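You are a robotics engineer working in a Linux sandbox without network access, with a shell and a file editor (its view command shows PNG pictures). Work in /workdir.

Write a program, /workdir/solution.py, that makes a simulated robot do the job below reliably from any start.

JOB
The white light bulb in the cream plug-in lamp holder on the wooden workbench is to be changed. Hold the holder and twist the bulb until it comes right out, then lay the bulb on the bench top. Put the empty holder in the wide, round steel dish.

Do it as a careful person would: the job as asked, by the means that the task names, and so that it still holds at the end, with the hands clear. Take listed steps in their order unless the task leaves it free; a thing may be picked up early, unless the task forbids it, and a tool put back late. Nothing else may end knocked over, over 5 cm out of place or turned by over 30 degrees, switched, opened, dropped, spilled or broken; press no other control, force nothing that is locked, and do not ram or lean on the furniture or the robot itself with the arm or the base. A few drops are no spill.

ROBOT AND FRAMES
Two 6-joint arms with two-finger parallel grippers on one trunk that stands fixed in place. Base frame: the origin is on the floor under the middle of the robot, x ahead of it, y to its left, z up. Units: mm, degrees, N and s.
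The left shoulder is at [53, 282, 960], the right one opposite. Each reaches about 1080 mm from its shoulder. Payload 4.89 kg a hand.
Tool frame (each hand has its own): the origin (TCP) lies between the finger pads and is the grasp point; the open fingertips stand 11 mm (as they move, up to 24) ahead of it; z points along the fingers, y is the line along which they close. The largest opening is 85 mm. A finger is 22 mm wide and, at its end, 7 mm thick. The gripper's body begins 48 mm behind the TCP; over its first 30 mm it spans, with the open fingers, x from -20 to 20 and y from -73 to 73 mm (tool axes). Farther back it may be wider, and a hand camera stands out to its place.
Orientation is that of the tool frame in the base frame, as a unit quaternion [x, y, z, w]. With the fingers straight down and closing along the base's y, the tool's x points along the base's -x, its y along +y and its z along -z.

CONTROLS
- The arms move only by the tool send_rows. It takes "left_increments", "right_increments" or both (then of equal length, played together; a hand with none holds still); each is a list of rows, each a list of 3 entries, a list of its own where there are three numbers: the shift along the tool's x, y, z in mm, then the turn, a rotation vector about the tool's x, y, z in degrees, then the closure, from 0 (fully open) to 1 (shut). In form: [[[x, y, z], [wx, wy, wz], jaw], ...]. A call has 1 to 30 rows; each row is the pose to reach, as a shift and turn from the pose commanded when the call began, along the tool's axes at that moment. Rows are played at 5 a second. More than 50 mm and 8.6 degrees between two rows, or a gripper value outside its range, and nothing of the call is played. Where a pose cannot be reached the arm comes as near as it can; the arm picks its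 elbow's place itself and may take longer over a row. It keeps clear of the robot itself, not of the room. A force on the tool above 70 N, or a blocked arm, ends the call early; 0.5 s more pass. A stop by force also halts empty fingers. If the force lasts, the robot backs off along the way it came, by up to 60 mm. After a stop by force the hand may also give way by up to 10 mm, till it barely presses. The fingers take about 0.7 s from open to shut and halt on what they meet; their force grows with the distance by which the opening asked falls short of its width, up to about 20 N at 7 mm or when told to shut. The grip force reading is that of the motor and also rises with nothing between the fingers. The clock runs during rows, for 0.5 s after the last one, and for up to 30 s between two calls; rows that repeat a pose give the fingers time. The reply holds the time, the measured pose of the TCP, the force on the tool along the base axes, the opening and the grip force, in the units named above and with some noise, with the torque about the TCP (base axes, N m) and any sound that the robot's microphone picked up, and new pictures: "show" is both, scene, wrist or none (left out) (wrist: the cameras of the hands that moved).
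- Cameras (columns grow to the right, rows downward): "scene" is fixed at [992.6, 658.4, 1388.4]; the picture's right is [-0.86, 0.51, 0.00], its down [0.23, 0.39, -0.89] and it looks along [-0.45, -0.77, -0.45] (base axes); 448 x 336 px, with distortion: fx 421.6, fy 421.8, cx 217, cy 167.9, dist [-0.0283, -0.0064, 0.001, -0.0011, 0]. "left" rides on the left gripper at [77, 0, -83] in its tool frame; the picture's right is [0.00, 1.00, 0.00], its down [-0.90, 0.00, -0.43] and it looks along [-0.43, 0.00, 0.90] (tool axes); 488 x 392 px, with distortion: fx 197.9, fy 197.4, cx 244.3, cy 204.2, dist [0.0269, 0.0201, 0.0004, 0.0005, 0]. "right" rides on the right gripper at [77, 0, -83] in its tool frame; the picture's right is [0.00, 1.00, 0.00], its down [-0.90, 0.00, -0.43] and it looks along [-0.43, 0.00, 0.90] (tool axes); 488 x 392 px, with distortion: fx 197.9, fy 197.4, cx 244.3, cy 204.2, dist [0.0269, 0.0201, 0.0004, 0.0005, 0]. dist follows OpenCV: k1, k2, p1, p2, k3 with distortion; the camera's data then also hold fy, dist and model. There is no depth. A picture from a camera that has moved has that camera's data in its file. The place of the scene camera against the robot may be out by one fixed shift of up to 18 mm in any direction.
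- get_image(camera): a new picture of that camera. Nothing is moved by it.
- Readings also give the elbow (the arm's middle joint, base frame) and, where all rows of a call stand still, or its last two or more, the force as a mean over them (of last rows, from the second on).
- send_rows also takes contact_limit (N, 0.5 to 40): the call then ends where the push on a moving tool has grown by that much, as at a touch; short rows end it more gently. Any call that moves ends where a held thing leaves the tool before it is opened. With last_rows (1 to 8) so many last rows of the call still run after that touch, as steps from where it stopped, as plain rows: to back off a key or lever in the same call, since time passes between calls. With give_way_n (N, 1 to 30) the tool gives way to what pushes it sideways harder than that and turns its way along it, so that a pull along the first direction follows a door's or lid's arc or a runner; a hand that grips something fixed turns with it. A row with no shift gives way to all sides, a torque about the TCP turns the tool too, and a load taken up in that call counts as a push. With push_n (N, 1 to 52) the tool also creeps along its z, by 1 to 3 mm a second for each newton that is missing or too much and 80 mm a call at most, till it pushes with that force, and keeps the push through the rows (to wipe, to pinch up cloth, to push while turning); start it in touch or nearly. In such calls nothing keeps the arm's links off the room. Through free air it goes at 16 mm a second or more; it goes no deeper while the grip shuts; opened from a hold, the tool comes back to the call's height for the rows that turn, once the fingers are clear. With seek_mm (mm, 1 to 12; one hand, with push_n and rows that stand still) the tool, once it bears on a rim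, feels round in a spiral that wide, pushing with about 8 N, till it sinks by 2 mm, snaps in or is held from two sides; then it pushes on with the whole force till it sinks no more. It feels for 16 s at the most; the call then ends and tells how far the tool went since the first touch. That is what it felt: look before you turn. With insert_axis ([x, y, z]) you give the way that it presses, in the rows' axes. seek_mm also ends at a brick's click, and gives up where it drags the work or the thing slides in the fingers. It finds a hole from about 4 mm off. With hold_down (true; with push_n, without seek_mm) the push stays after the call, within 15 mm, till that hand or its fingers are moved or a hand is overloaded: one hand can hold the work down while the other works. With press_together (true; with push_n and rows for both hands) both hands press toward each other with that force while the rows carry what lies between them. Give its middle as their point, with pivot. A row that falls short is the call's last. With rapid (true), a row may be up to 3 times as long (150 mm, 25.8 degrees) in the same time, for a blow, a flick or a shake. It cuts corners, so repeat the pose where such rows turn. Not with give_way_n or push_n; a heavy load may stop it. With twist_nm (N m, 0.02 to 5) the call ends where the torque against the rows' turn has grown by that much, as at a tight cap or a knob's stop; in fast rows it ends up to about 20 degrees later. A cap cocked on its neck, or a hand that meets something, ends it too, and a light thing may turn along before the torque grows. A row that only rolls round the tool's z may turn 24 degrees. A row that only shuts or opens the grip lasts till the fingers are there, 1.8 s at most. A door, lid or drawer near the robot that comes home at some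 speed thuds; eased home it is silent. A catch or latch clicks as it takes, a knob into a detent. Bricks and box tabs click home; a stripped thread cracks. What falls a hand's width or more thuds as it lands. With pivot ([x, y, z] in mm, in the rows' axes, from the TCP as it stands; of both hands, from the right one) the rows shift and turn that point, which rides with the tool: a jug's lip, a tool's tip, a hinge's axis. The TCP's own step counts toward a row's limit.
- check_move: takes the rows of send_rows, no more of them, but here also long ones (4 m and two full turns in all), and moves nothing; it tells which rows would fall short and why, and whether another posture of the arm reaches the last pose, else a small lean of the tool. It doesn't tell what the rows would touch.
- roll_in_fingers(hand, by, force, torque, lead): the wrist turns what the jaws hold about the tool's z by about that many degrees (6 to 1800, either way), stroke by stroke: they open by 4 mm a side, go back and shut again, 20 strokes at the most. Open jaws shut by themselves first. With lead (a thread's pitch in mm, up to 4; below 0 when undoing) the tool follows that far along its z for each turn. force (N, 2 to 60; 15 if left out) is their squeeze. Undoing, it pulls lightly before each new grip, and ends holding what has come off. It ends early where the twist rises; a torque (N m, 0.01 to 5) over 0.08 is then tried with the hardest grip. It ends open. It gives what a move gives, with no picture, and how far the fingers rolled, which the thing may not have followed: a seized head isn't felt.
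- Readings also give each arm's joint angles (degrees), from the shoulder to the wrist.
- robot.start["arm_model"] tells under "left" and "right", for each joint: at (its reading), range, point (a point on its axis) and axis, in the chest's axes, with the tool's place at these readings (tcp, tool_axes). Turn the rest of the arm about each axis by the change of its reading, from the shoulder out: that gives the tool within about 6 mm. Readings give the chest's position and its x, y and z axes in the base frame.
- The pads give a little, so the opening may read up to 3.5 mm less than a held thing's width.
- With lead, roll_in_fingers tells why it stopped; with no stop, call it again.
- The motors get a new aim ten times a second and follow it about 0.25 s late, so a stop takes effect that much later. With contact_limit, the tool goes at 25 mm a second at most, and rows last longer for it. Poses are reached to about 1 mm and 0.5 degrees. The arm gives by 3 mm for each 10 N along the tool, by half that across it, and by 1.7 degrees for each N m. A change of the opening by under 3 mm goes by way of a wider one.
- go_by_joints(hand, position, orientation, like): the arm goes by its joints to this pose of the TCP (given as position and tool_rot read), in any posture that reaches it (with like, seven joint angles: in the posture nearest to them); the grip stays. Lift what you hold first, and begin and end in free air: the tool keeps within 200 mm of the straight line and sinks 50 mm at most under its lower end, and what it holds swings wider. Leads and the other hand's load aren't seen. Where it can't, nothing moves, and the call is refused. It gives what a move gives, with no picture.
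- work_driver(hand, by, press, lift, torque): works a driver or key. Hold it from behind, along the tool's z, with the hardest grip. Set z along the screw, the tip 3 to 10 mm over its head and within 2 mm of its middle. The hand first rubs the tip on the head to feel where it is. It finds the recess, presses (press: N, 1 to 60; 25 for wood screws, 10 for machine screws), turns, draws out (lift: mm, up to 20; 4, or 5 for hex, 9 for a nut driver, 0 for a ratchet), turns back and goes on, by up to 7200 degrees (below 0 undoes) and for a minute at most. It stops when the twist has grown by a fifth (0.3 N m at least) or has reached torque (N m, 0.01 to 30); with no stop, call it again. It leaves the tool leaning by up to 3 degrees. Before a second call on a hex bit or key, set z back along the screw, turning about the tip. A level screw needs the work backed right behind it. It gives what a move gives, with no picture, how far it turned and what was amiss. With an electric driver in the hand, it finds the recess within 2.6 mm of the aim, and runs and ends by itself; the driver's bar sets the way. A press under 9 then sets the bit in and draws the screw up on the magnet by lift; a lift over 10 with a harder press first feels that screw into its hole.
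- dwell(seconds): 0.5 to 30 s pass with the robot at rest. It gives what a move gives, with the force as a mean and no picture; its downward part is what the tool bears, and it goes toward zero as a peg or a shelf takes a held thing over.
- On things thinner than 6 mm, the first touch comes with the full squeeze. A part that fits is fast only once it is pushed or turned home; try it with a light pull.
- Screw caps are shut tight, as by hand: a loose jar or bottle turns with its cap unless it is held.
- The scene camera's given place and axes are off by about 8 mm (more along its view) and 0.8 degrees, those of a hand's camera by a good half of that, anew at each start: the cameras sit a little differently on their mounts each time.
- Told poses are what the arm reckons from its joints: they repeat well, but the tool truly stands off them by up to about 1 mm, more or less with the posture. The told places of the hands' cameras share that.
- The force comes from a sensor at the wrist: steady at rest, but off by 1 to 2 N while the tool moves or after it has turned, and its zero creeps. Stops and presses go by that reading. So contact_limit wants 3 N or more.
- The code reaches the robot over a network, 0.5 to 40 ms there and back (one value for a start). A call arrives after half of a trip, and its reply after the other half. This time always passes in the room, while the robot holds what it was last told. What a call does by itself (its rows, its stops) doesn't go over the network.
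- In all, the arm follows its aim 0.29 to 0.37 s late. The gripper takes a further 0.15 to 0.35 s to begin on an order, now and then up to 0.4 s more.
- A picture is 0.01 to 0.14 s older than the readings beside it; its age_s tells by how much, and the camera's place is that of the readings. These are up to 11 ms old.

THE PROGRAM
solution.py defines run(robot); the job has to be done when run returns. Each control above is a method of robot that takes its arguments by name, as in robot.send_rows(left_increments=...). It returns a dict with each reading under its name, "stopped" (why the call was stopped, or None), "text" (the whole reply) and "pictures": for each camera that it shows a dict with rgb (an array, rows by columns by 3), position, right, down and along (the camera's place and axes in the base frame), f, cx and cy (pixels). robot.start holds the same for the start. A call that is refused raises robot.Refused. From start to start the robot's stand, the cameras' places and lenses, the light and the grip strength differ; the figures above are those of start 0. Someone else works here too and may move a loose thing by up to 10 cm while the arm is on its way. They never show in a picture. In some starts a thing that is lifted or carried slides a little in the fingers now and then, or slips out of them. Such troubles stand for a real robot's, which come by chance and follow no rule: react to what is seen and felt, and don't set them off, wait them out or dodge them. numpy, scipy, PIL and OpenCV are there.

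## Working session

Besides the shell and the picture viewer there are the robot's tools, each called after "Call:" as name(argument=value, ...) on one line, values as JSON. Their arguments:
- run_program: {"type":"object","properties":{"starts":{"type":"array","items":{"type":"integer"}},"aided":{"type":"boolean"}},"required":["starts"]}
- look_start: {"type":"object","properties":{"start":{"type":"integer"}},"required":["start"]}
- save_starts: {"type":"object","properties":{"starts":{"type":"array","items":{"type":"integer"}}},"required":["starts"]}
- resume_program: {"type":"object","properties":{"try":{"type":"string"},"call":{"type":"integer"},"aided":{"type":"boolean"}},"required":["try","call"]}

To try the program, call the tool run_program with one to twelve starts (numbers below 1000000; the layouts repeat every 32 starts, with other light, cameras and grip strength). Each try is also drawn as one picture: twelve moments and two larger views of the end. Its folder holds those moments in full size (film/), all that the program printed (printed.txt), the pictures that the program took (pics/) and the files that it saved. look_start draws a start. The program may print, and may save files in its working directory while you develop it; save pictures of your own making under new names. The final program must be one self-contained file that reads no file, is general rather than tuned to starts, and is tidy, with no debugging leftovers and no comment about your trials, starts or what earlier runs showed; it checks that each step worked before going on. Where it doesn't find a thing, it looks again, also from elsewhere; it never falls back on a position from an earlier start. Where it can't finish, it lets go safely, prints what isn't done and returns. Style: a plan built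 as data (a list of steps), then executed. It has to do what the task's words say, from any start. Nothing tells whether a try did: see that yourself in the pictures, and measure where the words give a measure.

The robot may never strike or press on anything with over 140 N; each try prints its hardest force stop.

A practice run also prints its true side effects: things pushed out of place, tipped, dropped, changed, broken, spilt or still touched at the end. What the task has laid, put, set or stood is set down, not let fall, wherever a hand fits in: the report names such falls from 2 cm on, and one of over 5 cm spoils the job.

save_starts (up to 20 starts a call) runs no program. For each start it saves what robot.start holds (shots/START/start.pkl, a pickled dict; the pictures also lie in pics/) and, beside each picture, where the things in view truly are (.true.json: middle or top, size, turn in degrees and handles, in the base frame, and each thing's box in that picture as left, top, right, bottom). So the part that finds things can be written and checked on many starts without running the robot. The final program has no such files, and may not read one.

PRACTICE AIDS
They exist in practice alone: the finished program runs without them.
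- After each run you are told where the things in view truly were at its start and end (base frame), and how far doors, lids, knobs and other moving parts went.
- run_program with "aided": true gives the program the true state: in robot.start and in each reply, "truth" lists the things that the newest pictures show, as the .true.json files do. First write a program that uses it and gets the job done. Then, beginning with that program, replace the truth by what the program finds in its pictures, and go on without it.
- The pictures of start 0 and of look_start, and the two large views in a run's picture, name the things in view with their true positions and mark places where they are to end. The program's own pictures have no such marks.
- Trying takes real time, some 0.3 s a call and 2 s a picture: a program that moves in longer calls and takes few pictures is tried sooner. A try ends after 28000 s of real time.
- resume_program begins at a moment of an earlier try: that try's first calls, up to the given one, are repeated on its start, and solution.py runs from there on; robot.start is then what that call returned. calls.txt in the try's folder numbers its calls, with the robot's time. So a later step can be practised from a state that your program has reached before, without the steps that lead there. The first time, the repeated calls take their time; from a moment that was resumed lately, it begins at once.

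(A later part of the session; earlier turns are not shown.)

```bash
cd /workdir && cat src/c_things.py src/d_vision.py dev/lib.py dev/v3.py
```

```text
# ---------------------------------------------------------------- the things

@dataclass(frozen=True, eq=False)
class Shape:
    """A body of revolution. Places are (distance along the axis, radius) in mm."""
    name: str
    profile: tuple      # its solid outline
    flanks: tuple       # straight stretches of the outline: (from, to, points to sample)
    rims: tuple         # sharp circular edges: (place, points to sample)
    globe: bool         # whether it ends in the bulb's globe
    rests: tuple        # how it may lie: (height of the origin, slope of the axis)
    grip: float = 0.0   # where along the axis it is picked up

    def radius(self, s):
        return np.interp(s, *np.transpose(self.profile), left=0.0, right=0.0)


# Holder and bulb share one origin, the middle of the holder's mouth; the axis points to the globe.
GLOBE_AT, GLOBE_RADIUS, GLOBE_SEAM = 55.0, 30.0, 46.0
THREAD_PITCH = 3.6
COLLAR_AT, PINS_AT, HOLDER_MIDDLE = -9.0, -81.0, -38.0
CAP_EDGE = (-11.0, 13.0)
DISH_RADIUS, DISH_HEIGHT = 74.0, 42.0

_PLUG, _COLLAR = ((-65.5, 16.8), (-30.0, 16.2)), ((-26.0, 19.6), (0.0, 21.0))
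_CONE, _CAP = ((1.0, 13.8), (GLOBE_SEAM, 28.6)), (CAP_EDGE, (1.0, 13.2))
_GLOBE = tuple((GLOBE_AT + GLOBE_RADIUS * np.sin(a), GLOBE_RADIUS * np.cos(a))
               for a in np.radians(range(-10, 91, 10)))
_HOLDER_RIMS = ((_PLUG[0], 16), (_COLLAR[1], 20), ((0.0, 14.2), 12))

HOLDER = Shape("holder", _PLUG + _COLLAR, ((*_PLUG, 8), (*_COLLAR, 6)), _HOLDER_RIMS, False,
               ((21, 4), (0, -90)), grip=-50.0)
BULB = Shape("bulb", _CAP[:1] + _CONE + _GLOBE, ((*_CONE, 9), (*_CAP, 3)), ((_CAP[0], 8), (_CAP[1], 8)), True,
             ((17, 16), (55, -25), (80, -65)), grip=GLOBE_AT)
LAMP = Shape("lamp", _PLUG + _COLLAR + _CONE + _GLOBE, ((*_PLUG, 8), (*_COLLAR, 6), (*_CONE, 9)),
             _HOLDER_RIMS, True, ((28, 9),), grip=-50.0)
DISH = Shape("dish", ((0, 0), (1, 0)), (), (((DISH_HEIGHT, DISH_RADIUS), 48),), False, ((0, 90),))


@dataclass
class Thing:
    """A shape at a place, in the base frame or, while it is held, in a tool's frame."""
    shape: Shape
    origin: np.ndarray
    axis: np.ndarray
    match: float = 0.0

    def at(self, s):
        return self.origin + self.axis * col(s)

    def carried(self, position, axes):
        return Thing(self.shape, position + apply(axes, self.origin), apply(axes, self.axis), self.match)

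    def seen_from(self, position, axes):
        return self.carried(-apply(inverse(axes), position), inverse(axes))

    def balls(self):
        if self.shape is DISH:
            rim = self.at(DISH_HEIGHT - 8) + (DISH_RADIUS - 5) * heading(np.arange(0, 360, 8))
            return np.column_stack([rim, np.full(len(rim), 9.0)])
        places = [] if self.shape is BULB else [(PINS_AT + 8, 11), (-55, 18), (-38, 17), (-14, 22)]
        places += [(-2, 14), (20, 20), (GLOBE_AT, GLOBE_RADIUS)] if self.shape.globe else []
        return np.array([(*self.at(s), r) for s, r in places])


# ---------------------------------------------------------------- seeing

class View:
    """One picture from a hand's camera, with its edges and with what the robot hides in it."""

    BLURS = (0.0, 1.2, 2.5, 5.0)

    def __init__(self, picture, shift, robot_balls):
        self.picture = picture
        self.position = np.array(picture["position"]) + shift
        self.axes = np.array([picture["right"], picture["down"], picture["along"]], np.float32).T
        self.lens = np.array([[picture["f"], 0, picture["cx"]],
                              [0, picture.get("fy", picture["f"]), picture["cy"]], [0, 0, 1]], np.float32)
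        self.dist = np.array(picture.get("dist", np.zeros(5)), np.float32)
        self.log_rgb = np.log(picture["rgb"].astype(np.float32) + 12)
        self.edges = self._edges()
        self.depth = self._depth(robot_balls)

    def _edges(self):
        """Edge strength from 0 to 1, as a vector at twice the edge normal's angle, at each blur."""
        smooth = cv2.GaussianBlur(self.log_rgb, (0, 0), 0.8)
        grey = smooth.mean(2, keepdims=True)
        smooth = grey + 2 * (cv2.GaussianBlur(smooth, (0, 0), 0.8) - cv2.GaussianBlur(grey, (0, 0), 0.8)[..., None])
        gx, gy = (cv2.Sobel(smooth, cv2.CV_32F, dx, 1 - dx, scale=1 / 8) for dx in (1, 0))
        xx, yy, xy = (gx * gx).mean(2), (gy * gy).mean(2), (gx * gy).mean(2)
        field = np.dstack([xx - yy, 2 * xy]) / col(cv2.dilate(xx + yy, np.ones((5, 5))) + 0.018 ** 2)
        return [cv2.GaussianBlur(field, (0, 0), blur) * np.hypot(1, blur) if blur else field
                for blur in self.BLURS]

    def _depth(self, balls):
        """For each pixel, how far its ray goes before it meets one of the balls."""
        rows, columns = self.log_rgb.shape[:2]
        pixels = np.dstack(np.meshgrid(np.arange(1, columns, 3.0), np.arange(1, rows, 3.0)))
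        rays = cv2.undistortPoints(pixels.reshape(-1, 1, 2), self.lens, self.dist)[:, 0]
        rays = unit(np.column_stack([rays, np.ones(len(rays))])) @ self.axes.T
        centres = balls[:, :3] - self.position
        outside = norm(centres) > balls[:, 3] + 5
        centres, radii = centres[outside], balls[outside, 3]
        along = rays @ centres.T
        inside = (radii + 1) ** 2 - dot(centres, centres) + along ** 2
        reach = np.where((inside > 0) & (along > 0), along - np.sqrt(np.abs(inside)), 9999.0).min(1)
        depth = cv2.erode(reach.reshape(pixels.shape[:2]).astype(np.float32), np.ones((2, 2)))
        return cv2.resize(depth, (columns, rows), interpolation=cv2.INTER_NEAREST)

    def project(self, points):
        """Columns and rows of base-frame points; those outside the lens's field land far off."""
        local = (points - self.position).astype(np.float32) @ self.axes
        ahead = np.maximum(local[..., 2], 1e-2)
        x, y = np.clip(local[..., 0] / ahead, -3, 3), np.clip(local[..., 1] / ahead, -3, 3)
        k1, k2, p1, p2, k3 = self.dist
        r = np.minimum(x * x + y * y, 3)
        gain = 1 + r * (k1 + r * (k2 + r * k3))
        return (self.lens[0, 2] + self.lens[0, 0] * (x * gain + 2 * p1 * x * y + p2 * (r + 2 * x * x)),
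                self.lens[1, 2] + self.lens[1, 1] * (y * gain + 2 * p2 * x * y + p1 * (r + 2 * y * y)))

    def sample(self, image, points):
        return cv2.remap(image, *self.project(points), cv2.INTER_LINEAR)

    def shows(self, points):
        depth = cv2.remap(self.depth, *self.project(points), cv2.INTER_NEAREST)
        return depth > norm(points - self.position)

    def agreement(self, points, tangents, slack):
        """How well the picture's edges follow these line pieces, give or take `slack` mm."""
        u, v = self.project(points)
        du, dv = self.project(points + tangents)
        du, dv = du - u, dv - v
        pixels = slack * self.lens[0, 0] / norm(points[0, 0] - self.position)
        level = int(np.argmin(np.abs(np.array(self.BLURS) - pixels)))
        edge = cv2.remap(self.edges[level], u, v, cv2.INTER_LINEAR)
        return (edge[..., 0] * (dv * dv - du * du) - edge[..., 1] * 2 * du * dv) / (du * du + dv * dv + 1e-9)


def outline(shape, origin, axis, eye):
    """Points and tangents of a shape's outline as seen from the eye, for rows of its poses."""
    origin, axis = origin[:, None].astype(np.float32), axis[:, None].astype(np.float32)
    to_eye = eye.astype(np.float32) - origin
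    along, off = dot(to_eye, axis), norm(flat(to_eye, axis)) + 1e-3
    front = unit(flat(to_eye, axis))
    side = np.cross(axis, front)
    parts = []

    def circle(centre, radius, u, v, count):
        angles = np.linspace(0, 2 * np.pi, count, endpoint=False, dtype=np.float32)
        cos, sin = col(np.cos(angles)), col(np.sin(angles))
        parts.append((centre + radius * (u * cos + v * sin), v * cos - u * sin))

    for (s0, r0), (s1, r1), count in shape.flanks:
        slope = (r1 - r0) / (s1 - s0)
        s = col(s0 + (s1 - s0) * (np.arange(count, dtype=np.float32) + 0.5) / count)
        cos = col(np.clip((r0 + slope * (along - s0)) / off, -1, 1))
        for sign in (-1, 1):
            out = front * cos + side * sign * np.sqrt(1 - cos ** 2)
            points = origin + axis * s + out * (r0 + slope * (s - s0))
            parts.append((points, np.broadcast_to(axis + slope * out, points.shape)))
    for (s, r), count in shape.rims:
        circle(origin + axis * s, r, front, side, count)
    if shape.globe:
        ray = to_eye - axis * GLOBE_AT
        near = GLOBE_RADIUS / col(np.maximum(norm(ray), GLOBE_RADIUS + 1))
        circle(origin + axis * GLOBE_AT + ray * near ** 2, GLOBE_RADIUS * np.sqrt(1 - near ** 2),
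               side, np.cross(unit(ray), side), 36)
    return [np.concatenate(arrays, 1) for arrays in zip(*parts)]


def in_sight(thing, points, view):
    """Which of a thing's outline points neither the thing itself nor the robot hides."""
    steps = np.array([0, 3, 6, 10, 15, 22, 30, 40, 52, 66, 82, 100, 125])
    ray = points[:, None] + unit(view.position - points)[:, None] * col(steps) - thing.origin
    depth = thing.shape.radius(dot(ray, thing.axis)) - norm(flat(ray, thing.axis))
    return (depth[:, 1:] < 0.6).all(1) & ((depth[:, 0] < 0.3) | (dot(ray[:, 0], thing.axis) < 2)) \
        & view.shows(points[None])[0]


def climb(score, start, spread, rounds, tries):
    """Maximise score(rows of parameters, their mean, share of the spread left) by sampling."""
    random = np.random.default_rng(0)
    mean, cover = np.array(start, float), np.diag(np.square(spread, dtype=float))
    for _ in range(rounds):
        samples = random.multivariate_normal(mean, cover, tries)
        samples[0] = mean
        share = np.sqrt(np.mean(np.diag(cover) / np.square(spread)))
        best = samples[np.argsort(-score(samples, share))[:tries // 10]]
        cover = 0.3 * cover + 0.7 * (best - mean).T @ (best - mean) / len(best)
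        mean = best.mean(0)
    return mean


def match(shape, origin, axis, views, slack):
    """How well rows of poses fit the views, from 0 to 1; the first row decides what is hidden."""
    total, count = 0.0, 0
    for view in views:
        points, tangents = outline(shape, origin, axis, view.position)
        seen = in_sight(Thing(shape, origin[0], axis[0]), points[0], view)
        if seen.any():
            total = total + view.agreement(points[:, seen], tangents[:, seen], slack).sum(1)
            count += seen.sum()
    return total / max(count, 30) + np.zeros(len(origin))


def refine(thing, views, mm, degrees, misfit, rounds=16, tries=250):
    """The pose near the given one that best fits the views, less what `misfit` holds against it."""
    shape, across = thing.shape, frame(thing.axis, np.array([0.6, 0.8, 0.1]))[:, :2]
    pivot = np.mean([shape.profile[0][0], shape.profile[-1][0]])

    def poses(x):
        axis = unit(thing.axis + np.radians(x[:, 3:]) @ across.T)
        return Thing(shape, thing.at(pivot) + x[:, :3] - axis * pivot, axis)

    def score(x, share):
        rows = poses(x)
        return match(shape, rows.origin, rows.axis, views, 0.4 * mm * share) - misfit(rows)

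    best = poses(climb(score, np.zeros(5), [mm] * 3 + [degrees] * 2, rounds, tries)[None])
    quality = match(shape, best.origin, best.axis, views, 0.0) - misfit(best)
    return Thing(shape, best.origin[0], best.axis[0], float(quality[0]))


def underside(thing):
    """The height of a thing's lowest point."""
    s, r = np.transpose(thing.shape.profile)
    rise = thing.axis[..., 2:]
    return (thing.origin[..., 2:] + s * rise - r * np.sqrt(np.maximum(1 - rise ** 2, 0))).min(-1)


def resting_on(height, above=16.0):
    """A misfit for poses that sink into the bench, or float higher than something flat on it."""
    def misfit(rows):
        air = underside(rows) - height
        if rows.shape is DISH:
            return 0.004 * air ** 2 + 2 * (1 - rows.axis[:, 2] ** 2) * 30
        return 0.004 * (air - np.clip(air, -1, above)) ** 2
    return misfit


def search(shape, views, height, places, keep=10):
    """Poses of a shape resting at any of these (x, y) places, the best-fitting first."""
    anchor = GLOBE_AT if shape.globe else HOLDER_MIDDLE if shape is HOLDER else 0.0
    found = []
    for rise, slope in shape.rests:
        for azimuth in range(0, 360, 360 if abs(slope) == 90 else 12 if slope > 0 else 30):
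            axis = np.broadcast_to(heading(azimuth, slope), (len(places), 3))
            origin = np.column_stack([places, np.full(len(places), height + rise)]) - flat(axis) * anchor
            total, count = 0.0, 0
            for view in views:
                points, tangents = (a[:, ::3] for a in outline(shape, origin, axis, view.position))
                seen = view.shows(points)
                total = total + (view.agreement(points, tangents, 3.0) * seen).sum(1)
                count = count + seen.sum(1)
            score = total / np.maximum(count, 0.6 * points.shape[1] * len(views))
            found += [Thing(shape, origin[i], axis[i], score[i]) for i in np.argsort(-score)[:keep]]
    distinct = []
    for thing in sorted(found, key=lambda t: -t.match):
        if len(distinct) < keep and all(norm(thing.at(anchor) - other.at(anchor)) > 12
                                        or dot(thing.axis, other.axis) < 0.8 for other in distinct):
            distinct.append(thing)
    fitted = [refine(thing, views, 4.0, 6.0, resting_on(height), rounds=9, tries=120) for thing in distinct]
    return sorted(fitted, key=lambda t: -t.match)


def camera_shift(shots):
    """Where a hand's camera truly sits, in the tool frame, from how it sees its own finger pads.

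    shots: (view, tool position, tool axes, opening) for pictures with nothing between the fingers.
    """
    def pad_edges(opening):
        tip, half = fingertip(opening), opening / 2
        lines = np.array([[(-9, half, tip - 30), (-9, half, tip - 6)],
                          [(-5, half, tip - 0.9), (5, half, tip - 0.9)],
                          [(10, half + 1.5, tip - 0.3), (10, half + 5.5, tip - 0.3)]])
        pieces = [(a + (b - a) * t, unit(b - a)) for side in (-1, 1) for a, b in lines * [1, side, 1]
                  for t in np.linspace(0, 1, 5)]
        return np.swapaxes(pieces, 0, 1)

    def score(shifts, share):
        total = -0.001 * dot(shifts, shifts)
        for view, position, axes, opening in shots:
            points, tangents = pad_edges(opening)
            placed = position + (points - shifts[:, None]) @ axes.T
            total = total + view.agreement(placed, tangents @ axes.T, 1.6 * share).mean(1) / len(shots)
        return total

    return climb(score, np.zeros(3), [4.0] * 3, 14, 300)

import glob,pickle,sys,time,numpy as np
np.set_printoptions(precision=1,suppress=True,linewidth=200)
for _f in sorted(glob.glob('/workdir/src/[a-e]_*.py')): exec(compile(open(_f).read(),_f,'exec'))
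HN,BN,DN='plug-in lamp holder','light bulb','steel parts dish'
class Log:
    def __init__(s,run):
        d=pickle.load(open(f'/workdir/runs/{run}/log.pkl','rb')); s.log=d['log']; s.start=d['start']
        s.arms={h:Arm(s.start['arm_model'][h],np.array(s.start['chest position'])) for h in HANDS}
        s.shift={h:np.zeros(3) for h in HANDS}
    def pose(s,st,h): return np.array(st[h+'_position'],float),Rotation.from_quat(st[h+'_tool_rot']).as_matrix()
    def balls(s,st):
        out=[]
        for h in HANDS:
            q=np.array(st[h+'_joint angles'])[Arm.JOINTS][None]
            out+= [s.arms[h].forward(q)[2][0],place_balls(hand_balls(st[h+'_gripper_width']),*s.pose(st,h))]
        return np.vstack(out)
    def view(s,e):
        return View(e['pic'],s.pose(e['state'],e['cam'])[1]@s.shift[e['cam']],s.balls(e['state']))
    def get(s,tag,cam=None): return [e for e in s.log if e['tag']==tag and cam in (None,e['cam'])]
    def truth(s,e,n):
        t=[t for t in e['state']['truth'] if t['name']==n]; return np.array(t[0]['centre']) if t else None
    def shots(s,h):
        E=s.get('survey',h)
        return [(s.view(e),*s.pose(e['state'],h),e['state'][h+'_gripper_width']) for e in E]
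    def calibrate(s):
        for h in HANDS: s.shift[h]=np.zeros(3); s.shift[h]=camera_shift(s.shots(h))
def draw(view,things,sc=2,crop=None,mask=False):
    im=cv2.resize(view.picture['rgb'][:,:,::-1].copy(),None,fx=sc,fy=sc,interpolation=cv2.INTER_CUBIC)
    if mask: im[cv2.resize(view.depth,None,fx=sc,fy=sc,interpolation=0)<5000,2]=140
    for t in things:
        p,_=outline(t.shape,t.origin[None],t.axis[None],view.position); seen=in_sight(t,p[0],view); u,v=view.project(p[0])
        for a,b in zip(u[seen],v[seen]): cv2.circle(im,(int((a+.5)*sc),int((b+.5)*sc)),max(1,int(sc/3)),(0,255,0),-1)
    if crop:
        t=things[0]; u,v=view.project(t.at(0 if t.shape is not HOLDER else -30.)[None]); r=int(crop*sc)
        im=cv2.copyMakeBorder(im,r,r,r,r,0); x,y=int(np.clip(u[0],0,487)*sc),int(np.clip(v[0],0,391)*sc); im=im[y:y+2*r,x:x+2*r].copy()
    return im
def tile(T,cols,name='m'):
    h=max(t.shape[0] for t in T); w=max(t.shape[1] for t in T)
    T=[cv2.copyMakeBorder(t,0,h-t.shape[0],0,w-t.shape[1],0) for t in T]
    while len(T)%cols: T.append(T[0]*0)
    cv2.imwrite(f'/workdir/dev/{name}.png',np.vstack([np.hstack(T[k:k+cols]) for k in range(0,len(T),cols)]))
RUNS=['008_start2']+[f'009_start{i}' for i in range(4,12)]
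exec(open('/workdir/dev/lib.py').read())
T=[];E={}
for r in RUNS:
    L=Log(r)
    for cal in (0,1):
        if cal: L.calibrate()
        out=[]
        for tag,cam in (('pregrasp','left'),('pregrasp2','left'),('gripped','left'),('work','left'),('aim','right'),('aim2','right')):
            es=L.get(tag,cam)
            if not es: continue
            e=es[0]; H,B=L.truth(e,HN),L.truth(e,BN); a=unit(B-H)
            t0=Thing(LAMP,H+40*a,a); v=L.view(e); t=refine(t0,[v],3,3,lambda r:0*r.origin[:,0])
            R=L.pose(e['state'],cam)[1]; d=R.T@(t.origin-t0.origin); g=R.T@(t.at(55)-t0.at(55)); E.setdefault((tag,cal),[]).append([*d,*g,angle_between(t.axis,a),t.match*10])
            if cal and tag in('pregrasp','gripped','aim2') and len(T)<6: T.append(draw(v,[t],1.35,mask=tag=='gripped'))
for k,v in sorted(E.items()): print(k,'mean',np.mean(v,0),'std',np.std(v,0))
tile(T,3)
```

```bash
cd /workdir && cat dev/base.py dev/e5.py; cat dev/lm.py
```

```text
class Rig:
    def __init__(s,robot):
        s.robot=robot; s.last=dict(robot.start); s.jaw={'left':0.,'right':0.}
    def pose(s,h):
        return np.array(s.last[h+'_position'],float),Rot.from_quat(s.last[h+'_tool_rot']).as_matrix()
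    def take(s,r):
        s.last.update(r); return r
    def move(s,h,p=None,R=None,jaw=None,step=35,turn=7,**kw):
        p0,R0=s.pose(h); p=p0 if p is None else np.asarray(p,float); R=R0 if R is None else R
        if jaw is not None: s.jaw[h]=jaw
        d=R0.T@(p-p0); w=np.degrees(Rot.from_matrix(R0.T@R).as_rotvec())
        n=max(1,int(np.ceil(max(np.linalg.norm(d)/step,np.linalg.norm(w)/turn))))
        m=min(n,29)
        rows=[[list(d*k/n),list(w*k/n),s.jaw[h]] for k in range(1,m+1)]
        r=s.take(s.robot.send_rows(**{h+'_increments':rows+[rows[-1]]},**kw))
        if m<n and not r['stopped']: return s.move(h,p,R,None,step,turn,**kw)
        p1,R1=s.pose(h)
        print(h,'->',p.round(1),'err',(p1-p).round(1),round(np.degrees(Rot.from_matrix(R1.T@R).magnitude()),1),r['stopped'],'w',r.get(h+'_gripper_width'),'F',r.get(h+'_wrist_force'),'q',r.get(h+'_joint angles'))
        return r
    def pic(s,c):
        r=s.robot.get_image(camera=c); s.take(r); return r['pictures'][c]
def tilted(fwd,yaw=0):
    return rot([0,0,1],yaw)@rot([0,1,0],-fwd)@np.diag([-1.,1,-1])
import pickle
LOG=[]
def tr(g,n):
    return np.array(g.T[n]['centre'])
class Lost(Exception): pass
class Rig2(Rig):
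    T={}
    def pic(s,c,tag=''):
        p=Rig.pic(s,c)
        for t in s.last['truth']: s.T[t['name']]=t
        LOG.append(dict(tag=tag,cam=c,pic=p,state={k:v for k,v in s.last.items() if k not in('pictures','text')}))
        print('PIC',tag,c,[(t['name'][-6:],t['centre'],t.get('tilt')) for t in s.last['truth'] if t['name'] in (HN,BN,DN)])
        return p
    def move(s,h,*a,**k):
        r=Rig.move(s,h,*a,**k)
        if 'sound' in r['text'] or 'heard' in r['text']: print('SOUND',r['text'][-200:])
        if r['stopped']: print('STOP',r['stopped'])
        if r['stopped'] and 'changed by' not in r['stopped']: raise Lost(r['stopped'])
        return r
HN,BN,DN='plug-in lamp holder','light bulb','steel parts dish'
def job(g,robot):
    g.move('left',[700,260,1200],tilted(5)); g.pic('left','survey')
    g.move('left',[700,60,1200],tilted(5)); g.pic('left','survey')
    g.move('right',[700,-260,1200],tilted(5)); g.pic('right','survey')
    X=tr(g,DN)[0]+43
    for k in range(3):
        H=tr(g,HN); B=tr(g,BN); a=unit(B-H)
        roll=np.clip((H[0]-880)/5,0,22)
        z=rot(a,roll)@unit(cross(a,cross(a,[0,0,1.]))); R=frame(z,cross(z,a))
        G=H-11*a; P=G-z*12
        g.move('left',P-z*120,R,jaw=0.3); g.pic('left','pregrasp')
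        if np.linalg.norm(tr(g,HN)-H)>3: print('MOVED'); continue
        g.move('left',P-z*45); g.pic('left','pregrasp2')
        if np.linalg.norm(tr(g,HN)-H)>3: print('MOVED2'); continue
        break
    g.move('left',P,contact_limit=6)
    g.move('left',jaw=1); g.pic('left','gripped')
    g.move('left',g.pose('left')[0]+[0,0,40],step=15); g.pic('left','lifted')
    a=rot([0,0,1],-20)@np.array([0,-np.cos(np.radians(25)),np.sin(np.radians(25))])
    z=rot(a,30)@unit(cross(a,cross(a,[0,0,1.])))
    g.move('left',[X-70,230,950],frame(z,cross(z,a)),step=20); g.pic('left','work')
    H=tr(g,HN); B=tr(g,BN); a=unit(B-H); C=H+95*a
    RR=frame(-a,cross(-a,[0,0,1.]))
    g.move('right',C+a*100,RR); g.pic('right','aim')
    H=tr(g,HN); B=tr(g,BN); a=unit(B-H); C=H+95*a
    g.move('right',C+a*40); g.pic('right','aim2')
    g.move('right',C,contact_limit=6)
    g.move('right',jaw=1)
    r=g.take(robot.roll_in_fingers(hand='right',by=-1080,force=20,lead=-3.6)); print(r['text'][-120:])
    p,R=g.pose('right'); g.move('right',p-R[:,2]*25,contact_limit=8); g.pic('left','out'); g.pic('right','out')
    p,R=g.pose('right'); g.move('right',p-R[:,2]*40)
    pL,RL=g.pose('left'); g.move('left',[X-90,400,980],tilted(0,-30)); g.pic('left','parked')
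    q6=g.last['right_joint angles'][6]
    p,R=g.pose('right')
    Rb=tilted(60,40)
    w=np.degrees(Rot.from_matrix(R.T@Rb).as_rotvec())
    for k in range(2):
        p,R=g.pose('right'); g.move('right',p,R@rot([0,0,1],(-q6+0)/2 * SG),turn=8)
    g.move('right',[850,215,960],Rb); g.pic('right','overspot')
    g.move('right',[850,215,910.5],contact_limit=8,step=4); g.pic('right','laid')
    g.move('right',jaw=0); g.move('right',g.pose('right')[0]-Rb[:,2]*45+[0,0,20],step=15); g.pic('right','released')
    g.move('right',[780,130,1040],tilted(25,40)); g.pic('right','bulbcheck')
    # hand-over
    a=np.array([-1.,0,0]); zL=unit([0,-1,-1]); RL=frame(zL,cross(zL,a)); zR=unit(unit([0,1,-1])*np.cos(np.radians(25))-a*np.sin(np.radians(25))); RR=frame(zR,cross(zR,a))
    M=np.array([X-170,100,965.])
    g.move('right',M-a*9-zR*110,RR,jaw=0.25)
    g.move('left',M-a*51-zL*12,RL,step=20); g.pic('left','offer'); g.pic('right','offer')
    M=tr(g,HN)+a*40
    g.move('right',M-a*9-zR*10,contact_limit=6); g.move('right',jaw=1); g.pic('right','both'); g.pic('left','both')
    g.move('left',jaw=0.3); g.move('left',g.pose('left')[0]-zL*70); g.move('left',[650,350,1150],tilted(0),jaw=0)
    g.pic('right','taken')
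    for k in range(3):
        D=tr(g,DN); d=unit((D-[60,-420,0])*[1,1,0]); yaw=np.degrees(np.arctan2(d[1],d[0]))
        P=D*[1,1,0]-d*33
        g.move('right',P+[0,0,985],tilted(25,yaw),step=20); g.pic('right','overdish')
        if np.linalg.norm(tr(g,DN)-D)>3: print('DISH MOVED'); continue
        break
    g.move('right',P+[0,0,940]); g.pic('right','overdish2')
    g.move('right',P+[0,0,900],contact_limit=4,step=4)
    g.move('right',jaw=0.35); g.move('right',P+[0,0,1020]); g.pic('right','dishcheck')
    g.move('right',[700,-260,1200],tilted(5),jaw=0)
SG=1
import sys,io
def run(robot):
    buf=io.StringIO(); old=sys.stdout; sys.stdout=buf
    try: run2(robot)
    finally:
        sys.stdout=old; open('full.txt','w').write(buf.getvalue())
        print('\n'.join(l[:150] for l in buf.getvalue().split('\n') if l[:4] in ('MOVE','DISH','LOST','SOUN')))
def run2(robot):
    g=Rig2(robot); g.T={}; LOG.clear()
    try: job(g,robot)
    except Lost as e:
        print('LOST',e); robot.dwell(seconds=1.5)
        for h in ('left','right'): g.pic(h,'lost')
    finally:
        pickle.dump(dict(log=LOG,start=robot.start),open('log.pkl','wb'))
import sys,pickle,cv2,numpy as np
# lm.py run cols scale tag...
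L=pickle.load(open(sys.argv[1]+'/log.pkl','rb'))['log']; cols=int(sys.argv[2]); sc=float(sys.argv[3]); tags=sys.argv[4:]
T=[]
for i,e in enumerate(L):
    if tags and e['tag'] not in tags and str(i) not in tags: continue
    im=cv2.resize(e['pic']['rgb'][:,:,::-1].copy(),(int(488*sc),int(392*sc)),interpolation=cv2.INTER_CUBIC)
    cv2.putText(im,f"{i} {e['tag']} {e['cam']}",(5,18),0,0.55,(0,255,255),1); T.append(im)
while len(T)%cols: T.append(T[0]*0)
cv2.imwrite('dev/m.png',np.vstack([np.hstack(T[k:k+cols]) for k in range(0,len(T),cols)]))
```

View /workdir/start0/pics/000_scene.png

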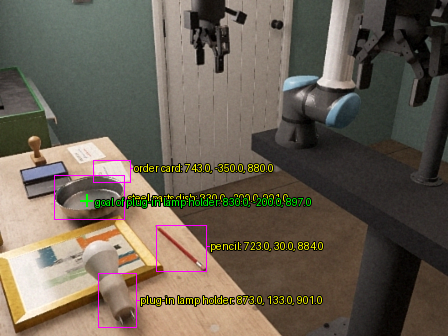

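```bash
cd /workdir && python3 dev/lm.py runs/009_start5 4 1.0 survey pregrasp gripped work aim2 out overspot laid bulbcheck offer overdish dishcheck && ls runs/009_start5 runs/009_start5/* | head -70; cat runs/009_start5/full.txt | cut -c1-220 | head -60
```

```text
runs/009_start5/calls.txt
runs/009_start5/film.png
runs/009_start5/full.txt
runs/009_start5/log.pkl
runs/009_start5/printed.txt
runs/009_start5/solution.py

runs/009_start5:
calls.txt
film
film.png
full.txt
log.pkl
pics
printed.txt
solution.py

runs/009_start5/film:
00_0s.png
01_6s.png
02_17s.png
03_24s.png
04_30s.png
05_76s.png
06_82s.png
07_93s.png
08_99s.png
09_106s.png
10_119s.png
11_124s.png

runs/009_start5/pics:
000_left.json
000_left.png
000_right.json
000_right.png
000_scene.json
000_scene.png
002_left.json
002_left.png
004_left.json
004_left.png
007_right.json
007_right.png
009_left.json
009_left.png
012_left.json
012_left.png
015_left.json
015_left.png
018_left.json
018_left.png
020_left.json
020_left.png
023_right.json
023_right.png
025_right.json
025_right.png
032_left.json
032_left.png
033_right.json
033_right.png
037_left.json
037_left.png
042_right.json
042_right.png
045_right.json
045_right.png
048_right.json
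048_right.png
left -> [ 700.  260. 1200.] err [ 0.1  0.5 -0.4] 0.2 None w 85.2 F [0.4, -0.4, 0.1] q [2.4, 19.3, 0.0, 60.2, 84.3, 90.2, 2.4]
PIC survey left [('holder', [923.0, 133.0, 901.0], 77), ('s dish', [880.0, -200.0, 901.0], 0), ('t bulb', [924.0, 60.0, 918.0], 77)]
left -> [ 700.   60. 1200.] err [-0.4 -0.7  0. ] 0.3 None w 85.2 F [0.0, -0.1, 0.9] q [19.5, 32.3, 0.0, 40.9, 78.3, 91.8, 19.5]
PIC survey left [('holder', [923.0, 133.0, 901.0], 77), ('s dish', [880.0, -200.0, 901.0], 0), ('t bulb', [924.0, 60.0, 918.0], 77)]
right -> [ 700. -260. 1200.] err [-0.3  0.2 -0.1] 0.1 None w 85.2 F [0.2, -0.2, -0.3] q [2.4, 19.2, 0.0, 60.3, 84.5, 90.2, 2.4]
PIC survey right [('holder', [923.0, 133.0, 901.0], 77), ('s dish', [880.0, -200.0, 901.0], 0), ('t bulb', [924.0, 60.0, 918.0], 77)]
left -> [ 902.7  173.  1025.6] err [ 0.4  0.2 -0.2] 0.3 None w 59.2 F [-0.8, 2.3, -0.8] q [4.2, 50.5, 0.0, 37.8, 98.1, 78.0, 96.9]
PIC pregrasp left [('holder', [923.0, 133.0, 901.0], 77), ('s dish', [880.0, -200.0, 901.0], 0), ('t bulb', [924.0, 60.0, 918.0], 77)]
left -> [914.2 156.4 953.4] err [-0.3 -0.6  0.2] 0.2 None w 59.2 F [-0.9, 2.1, -0.8] q [5.4, 54.3, 0.0, 41.4, 105.8, 78.2, 98.0]
PIC pregrasp2 left [('holder', [923.0, 133.0, 901.0], 77), ('s dish', [880.0, -200.0, 901.0], 0), ('t bulb', [924.0, 60.0, 918.0], 77)]
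left -> [921.  146.4 910.1] err [-0.3  0.3 -0.4] 0.2 None w 59.2 F [0.1, -0.2, 0.1] q [5.9, 57.2, 0.0, 42.3, 109.7, 78.3, 98.6]
left -> [920.7 146.7 909.7] err [0.1 0.  0.2] 0.0 None w 32.5 F [-0.1, -0.1, 0.0] q [5.9, 57.2, 0.0, 42.3, 109.7, 78.3, 98.6]
PIC gripped left [('holder', [923.0, 133.0, 901.0], 77), ('s dish', [880.0, -200.0, 901.0], 0), ('t bulb', [924.0, 60.0, 918.0], 77)]
left -> [920.8 146.7 949.9] err [-0.2  0.2  0. ] 0.2 None w 32.5 F [0.0, 0.1, -1.0] q [5.9, 56.2, 0.0, 38.3, 104.7, 78.4, 98.6]
PIC lifted left [('holder', [923.0, 133.0, 941.0], 77), ('s dish', [880.0, -200.0, 901.0], 0), ('t bulb', [924.0, 60.0, 958.0], 77)]
left -> [853. 230. 950.] err [ 0.3 -0.6 -0.1] 0.3 None w 32.5 F [0.4, -0.8, -1.5] q [-5.5, 38.3, 0.0, 80.5, 139.3, 56.9, 77.7]
PIC work left [('holder', [854.0, 213.0, 945.0], 68), ('s dish', [880.0, -200.0, 901.0], 0), ('t bulb', [833.0, 148.0, 973.0], 68)]
right -> [ 798.5   41.3 1019. ] err [-0.  -0.3  0. ] 0.2 None w 85.2 F [1.9, -3.0, 3.7] q [9.5, 46.5, 0.0, 77.0, 171.8, 34.7, 143.8]
PIC aim right [('holder', [854.0, 214.0, 945.0], 68), ('s dish', [880.0, -200.0, 901.0], 0), ('t bulb', [833.0, 148.0, 974.0], 68)]
right -> [816.2  95.3 997.1] err [-0.3  0.2 -0.5] 0.0 None w 85.2 F [1.7, -3.0, 4.0] q [13.5, 53.5, 0.0, 67.7, 172.8, 37.7, 148.1]
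PIC aim2 right [('holder', [854.0, 214.0, 945.0], 68), ('s dish', [880.0, -200.0, 901.0], 0), ('t bulb', [833.0, 148.0, 973.0], 68)]
right -> [827.4 130.5 981.7] err [-0.   0.3  0.8] 0.0 None w 85.2 F [0.4, 0.5, -0.1] q [15.8, 58.4, 0.0, 60.5, 172.5, 39.6, 150.4]
right -> [827.4 130.8 982.5] err [ 0.1 -0.4  0. ] 0.0 None w 59.2 F [0.5, 0.2, 0.2] q [15.8, 58.3, 0.0, 60.6, 172.5, 39.6, 150.4]
0.0, 1.0, 0.0], [0.0, 0.0, 1.0]]
fingers rolled: -660.0
strokes: 4
stopped: it has come off its thread and is still held
right -> [816.7  96.9 995.4] err [-0.1 -0.8  0.4] 0.0 None w 59.2 F [-0.1, -0.1, -0.8] q [13.5, 53.5, 0.0, 67.4, 172.1, 37.7, -152.0]
PIC out left [('holder', [854.0, 212.0, 946.0], 67), ('s dish', [880.0, -200.0, 901.0], 0), ('t bulb', [822.0, 115.0, 988.0], 68)]
PIC out right [('holder', [854.0, 212.0, 946.0], 67), ('s dish', [880.0, -200.0, 901.0], 0), ('t bulb', [822.0, 115.0, 988.0], 68)]
right -> [ 805.5   60.9 1011.1] err [ 0.5  0.3 -0.2] 0.0 None w 59.2 F [-0.4, 0.1, -0.4] q [11.0, 49.0, 0.0, 73.5, 171.4, 35.8, -154.7]
left -> [833. 400. 980.] err [0.2 0.6 0.3] 0.2 None w 32.0 F [1.3, -3.5, 0.9] q [-8.6, 40.3, 0.0, 58.7, 98.9, 89.9, -38.6]
PIC parked left [('holder', [823.0, 406.0, 968.0], 97), ('s dish', [880.0, -200.0, 901.0], 0), ('t bulb', [809.0, 80.0, 1001.0], 65)]
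right -> [ 806.1   61.  1010.8] err [-0.2  0.2  0.5] 0.4 None w 59.2 F [0.3, -1.4, 1.4] q [11.0, 49.0, 0.0, 73.5, 171.6, 35.7, -77.7]
right -> [ 805.9   61.2 1011.3] err [ 0.3 -0.1 -0.4] 0.4 None w 58.8 F [1.7, -2.9, 3.8] q [11.0, 48.9, 0.0, 73.4, 171.0, 35.9, -0.5]
right -> [850. 215. 960.] err [-0.9  0.3  0.7] 0.6 None w 58.8 F [1.9, -3.3, 2.4] q [28.9, 63.6, 0.0, 49.6, 173.0, 80.2, -5.1]
PIC overspot right [('holder', [823.0, 406.0, 968.0], 97), ('s dish', [880.0, -200.0, 901.0], 0), ('t bulb', [862.0, 226.0, 952.0], 68)]
right -> [850.  215.  910.5] err [-0.5 -0.5  4.8] 0.3 stopped in row 14 (right hand): the force on the tool changed by as much as was asked; the commanded pose now lies on the row's line, as far along as the tool got w 5
STOP stopped in row 14 (right hand): the force on the tool changed by as much as was asked; the commanded pose now lies on the row's line, as far along as the tool got
PIC laid right [('holder', [823.0, 406.0, 968.0], 97), ('s dish', [880.0, -200.0, 901.0], 0), ('t bulb', [864.0, 226.0, 908.0], 73)]
right -> [849.5 214.5 915.3] err [ 0.  -0.1 -0.5] 0.0 None w 85.2 F [0.4, -0.3, 0.3] q [28.8, 67.2, 0.0, 49.8, 177.0, 80.2, -5.2]
right -> [819.6 189.3 957.3] err [ 0.4 -0.3  0.1] 0.0 None w 85.2 F [-0.3, 0.2, 0.1] q [28.2, 58.2, 0.0, 61.6, 179.8, 79.7, -5.5]
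PIC released right [('holder', [823.0, 406.0, 968.0], 97), ('s dish', [880.0, -200.0, 901.0], 0), ('t bulb', [863.0, 225.0, 905.0], 74)]
right -> [ 780.  130. 1040.] err [-1.1  0.2 -0.2] 0.4 None w 85.2 F [-0.6, 1.2, 0.1] q [27.5, 46.7, 0.0, 48.5, 120.0, 84.8, -11.3]
PIC bulbcheck right [('holder', [823.0, 406.0, 968.0], 97), ('s dish', [880.0, -200.0, 901.0], 0), ('t bulb', [863.0, 225.0, 905.0], 74)]
right -> [ 715.5   29.5 1035.5] err [ 0.5 -0.   0.3] 0.2 None w 64.5 F [1.5, -1.7, 2.0] q [15.6, 29.0, 0.0, 92.9, 163.8, 59.7, 38.0]
left -> [804.  108.5 973.5] err [-0.1  0.2 -0.4] 0.1 None w 32.0 F [1.3, -2.6, -0.5] q [0.5, 40.9, 0.0, 69.7, 111.0, 44.9, 0.6]
PIC offer left [('holder', [792.0, 100.0, 965.0], 95), ('s dish', [880.0, -200.0, 901.0], 0), ('t bulb', [863.0, 225.0, 905.0], 74)]
PIC offer right [('holder', [793.0, 100.0, 965.0], 95), ('s dish', [880.0, -200.0, 901.0], 0), ('t bulb', [863.0, 225.0, 905.0], 74)]
right -> [757.8  93.6 971.4] err [ 0.1 -0.1 -0.2] 0.0 None w 64.5 F [-0.3, -0.1, -0.1] q [19.9, 42.0, 0.0, 81.7, 167.3, 62.6, 41.5]
right -> [757.9  93.5 971.2] err [ 0.  -1.2 -0.6] 0.4 None w 42.8 F [-0.5, -4.0, 0.0] q [19.9, 41.9, 0.0, 81.7, 167.0, 62.8, 41.3]
PIC both right [('holder', [793.0, 102.0, 966.0], 94), ('s dish', [880.0, -200.0, 901.0], 0), ('t bulb', [863.0, 225.0, 905.0], 74)]
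PIC both left [('holder', [793.0, 102.0, 966.0], 94), ('s dish', [880.0, -200.0, 901.0], 0), ('t bulb', [863.0, 225.0, 905.0], 74)]
left -> [804.5 110.7 974.3] err [-0.2  0.8  1. ] 0.3 None w 59.5 F [1.9, -2.9, -0.6] q [0.3, 41.0, 0.0, 68.7, 109.0, 45.1, -0.5]
left -> [ 804.3  161.  1024.8] err [-0.7 -2.4 -1.9] 0.7 None w 59.5 F [1.8, -3.1, -0.9] q [-3.4, 37.3, 0.0, 67.2, 101.1, 44.9, -4.7]
left -> [ 650.  350. 1150.] err [-0.5 -0.8  0.3] 0.5 None w 85.2 F [0.9, -2.9, 1.0] q [-6.0, 11.7, 0.0, 75.9, 87.9, 90.4, -5.9]
PIC taken right [('holder', [791.0, 102.0, 964.0], 91), ('s dish', [880.0, -200.0, 901.0], 0), ('t bulb', [863.0, 225.0, 905.0], 74)]
right -> [ 848.1 -208.6  985. ] err [-0.  -0.4 -1.7] 0.2 None w 40.5 F [-0.8, 1.1, -2.0] q [4.1, 35.3, 0.0, 76.5, 136.6, 85.3, -9.8]
PIC overdish right [('holder', [880.0, -200.0, 972.0], 91), ('s dish', [880.0, -200.0, 901.0], 0), ('t bulb', [863.0, 225.0, 905.0], 74)]
right -> [ 848.1 -208.6  940. ] err [-0.1 -0.   0.8] 0.1 None w 40.5 F [-0.5, 0.6, -1.4] q [4.1, 37.8, 0.0, 79.2, 141.7, 85.3, -9.8]
```

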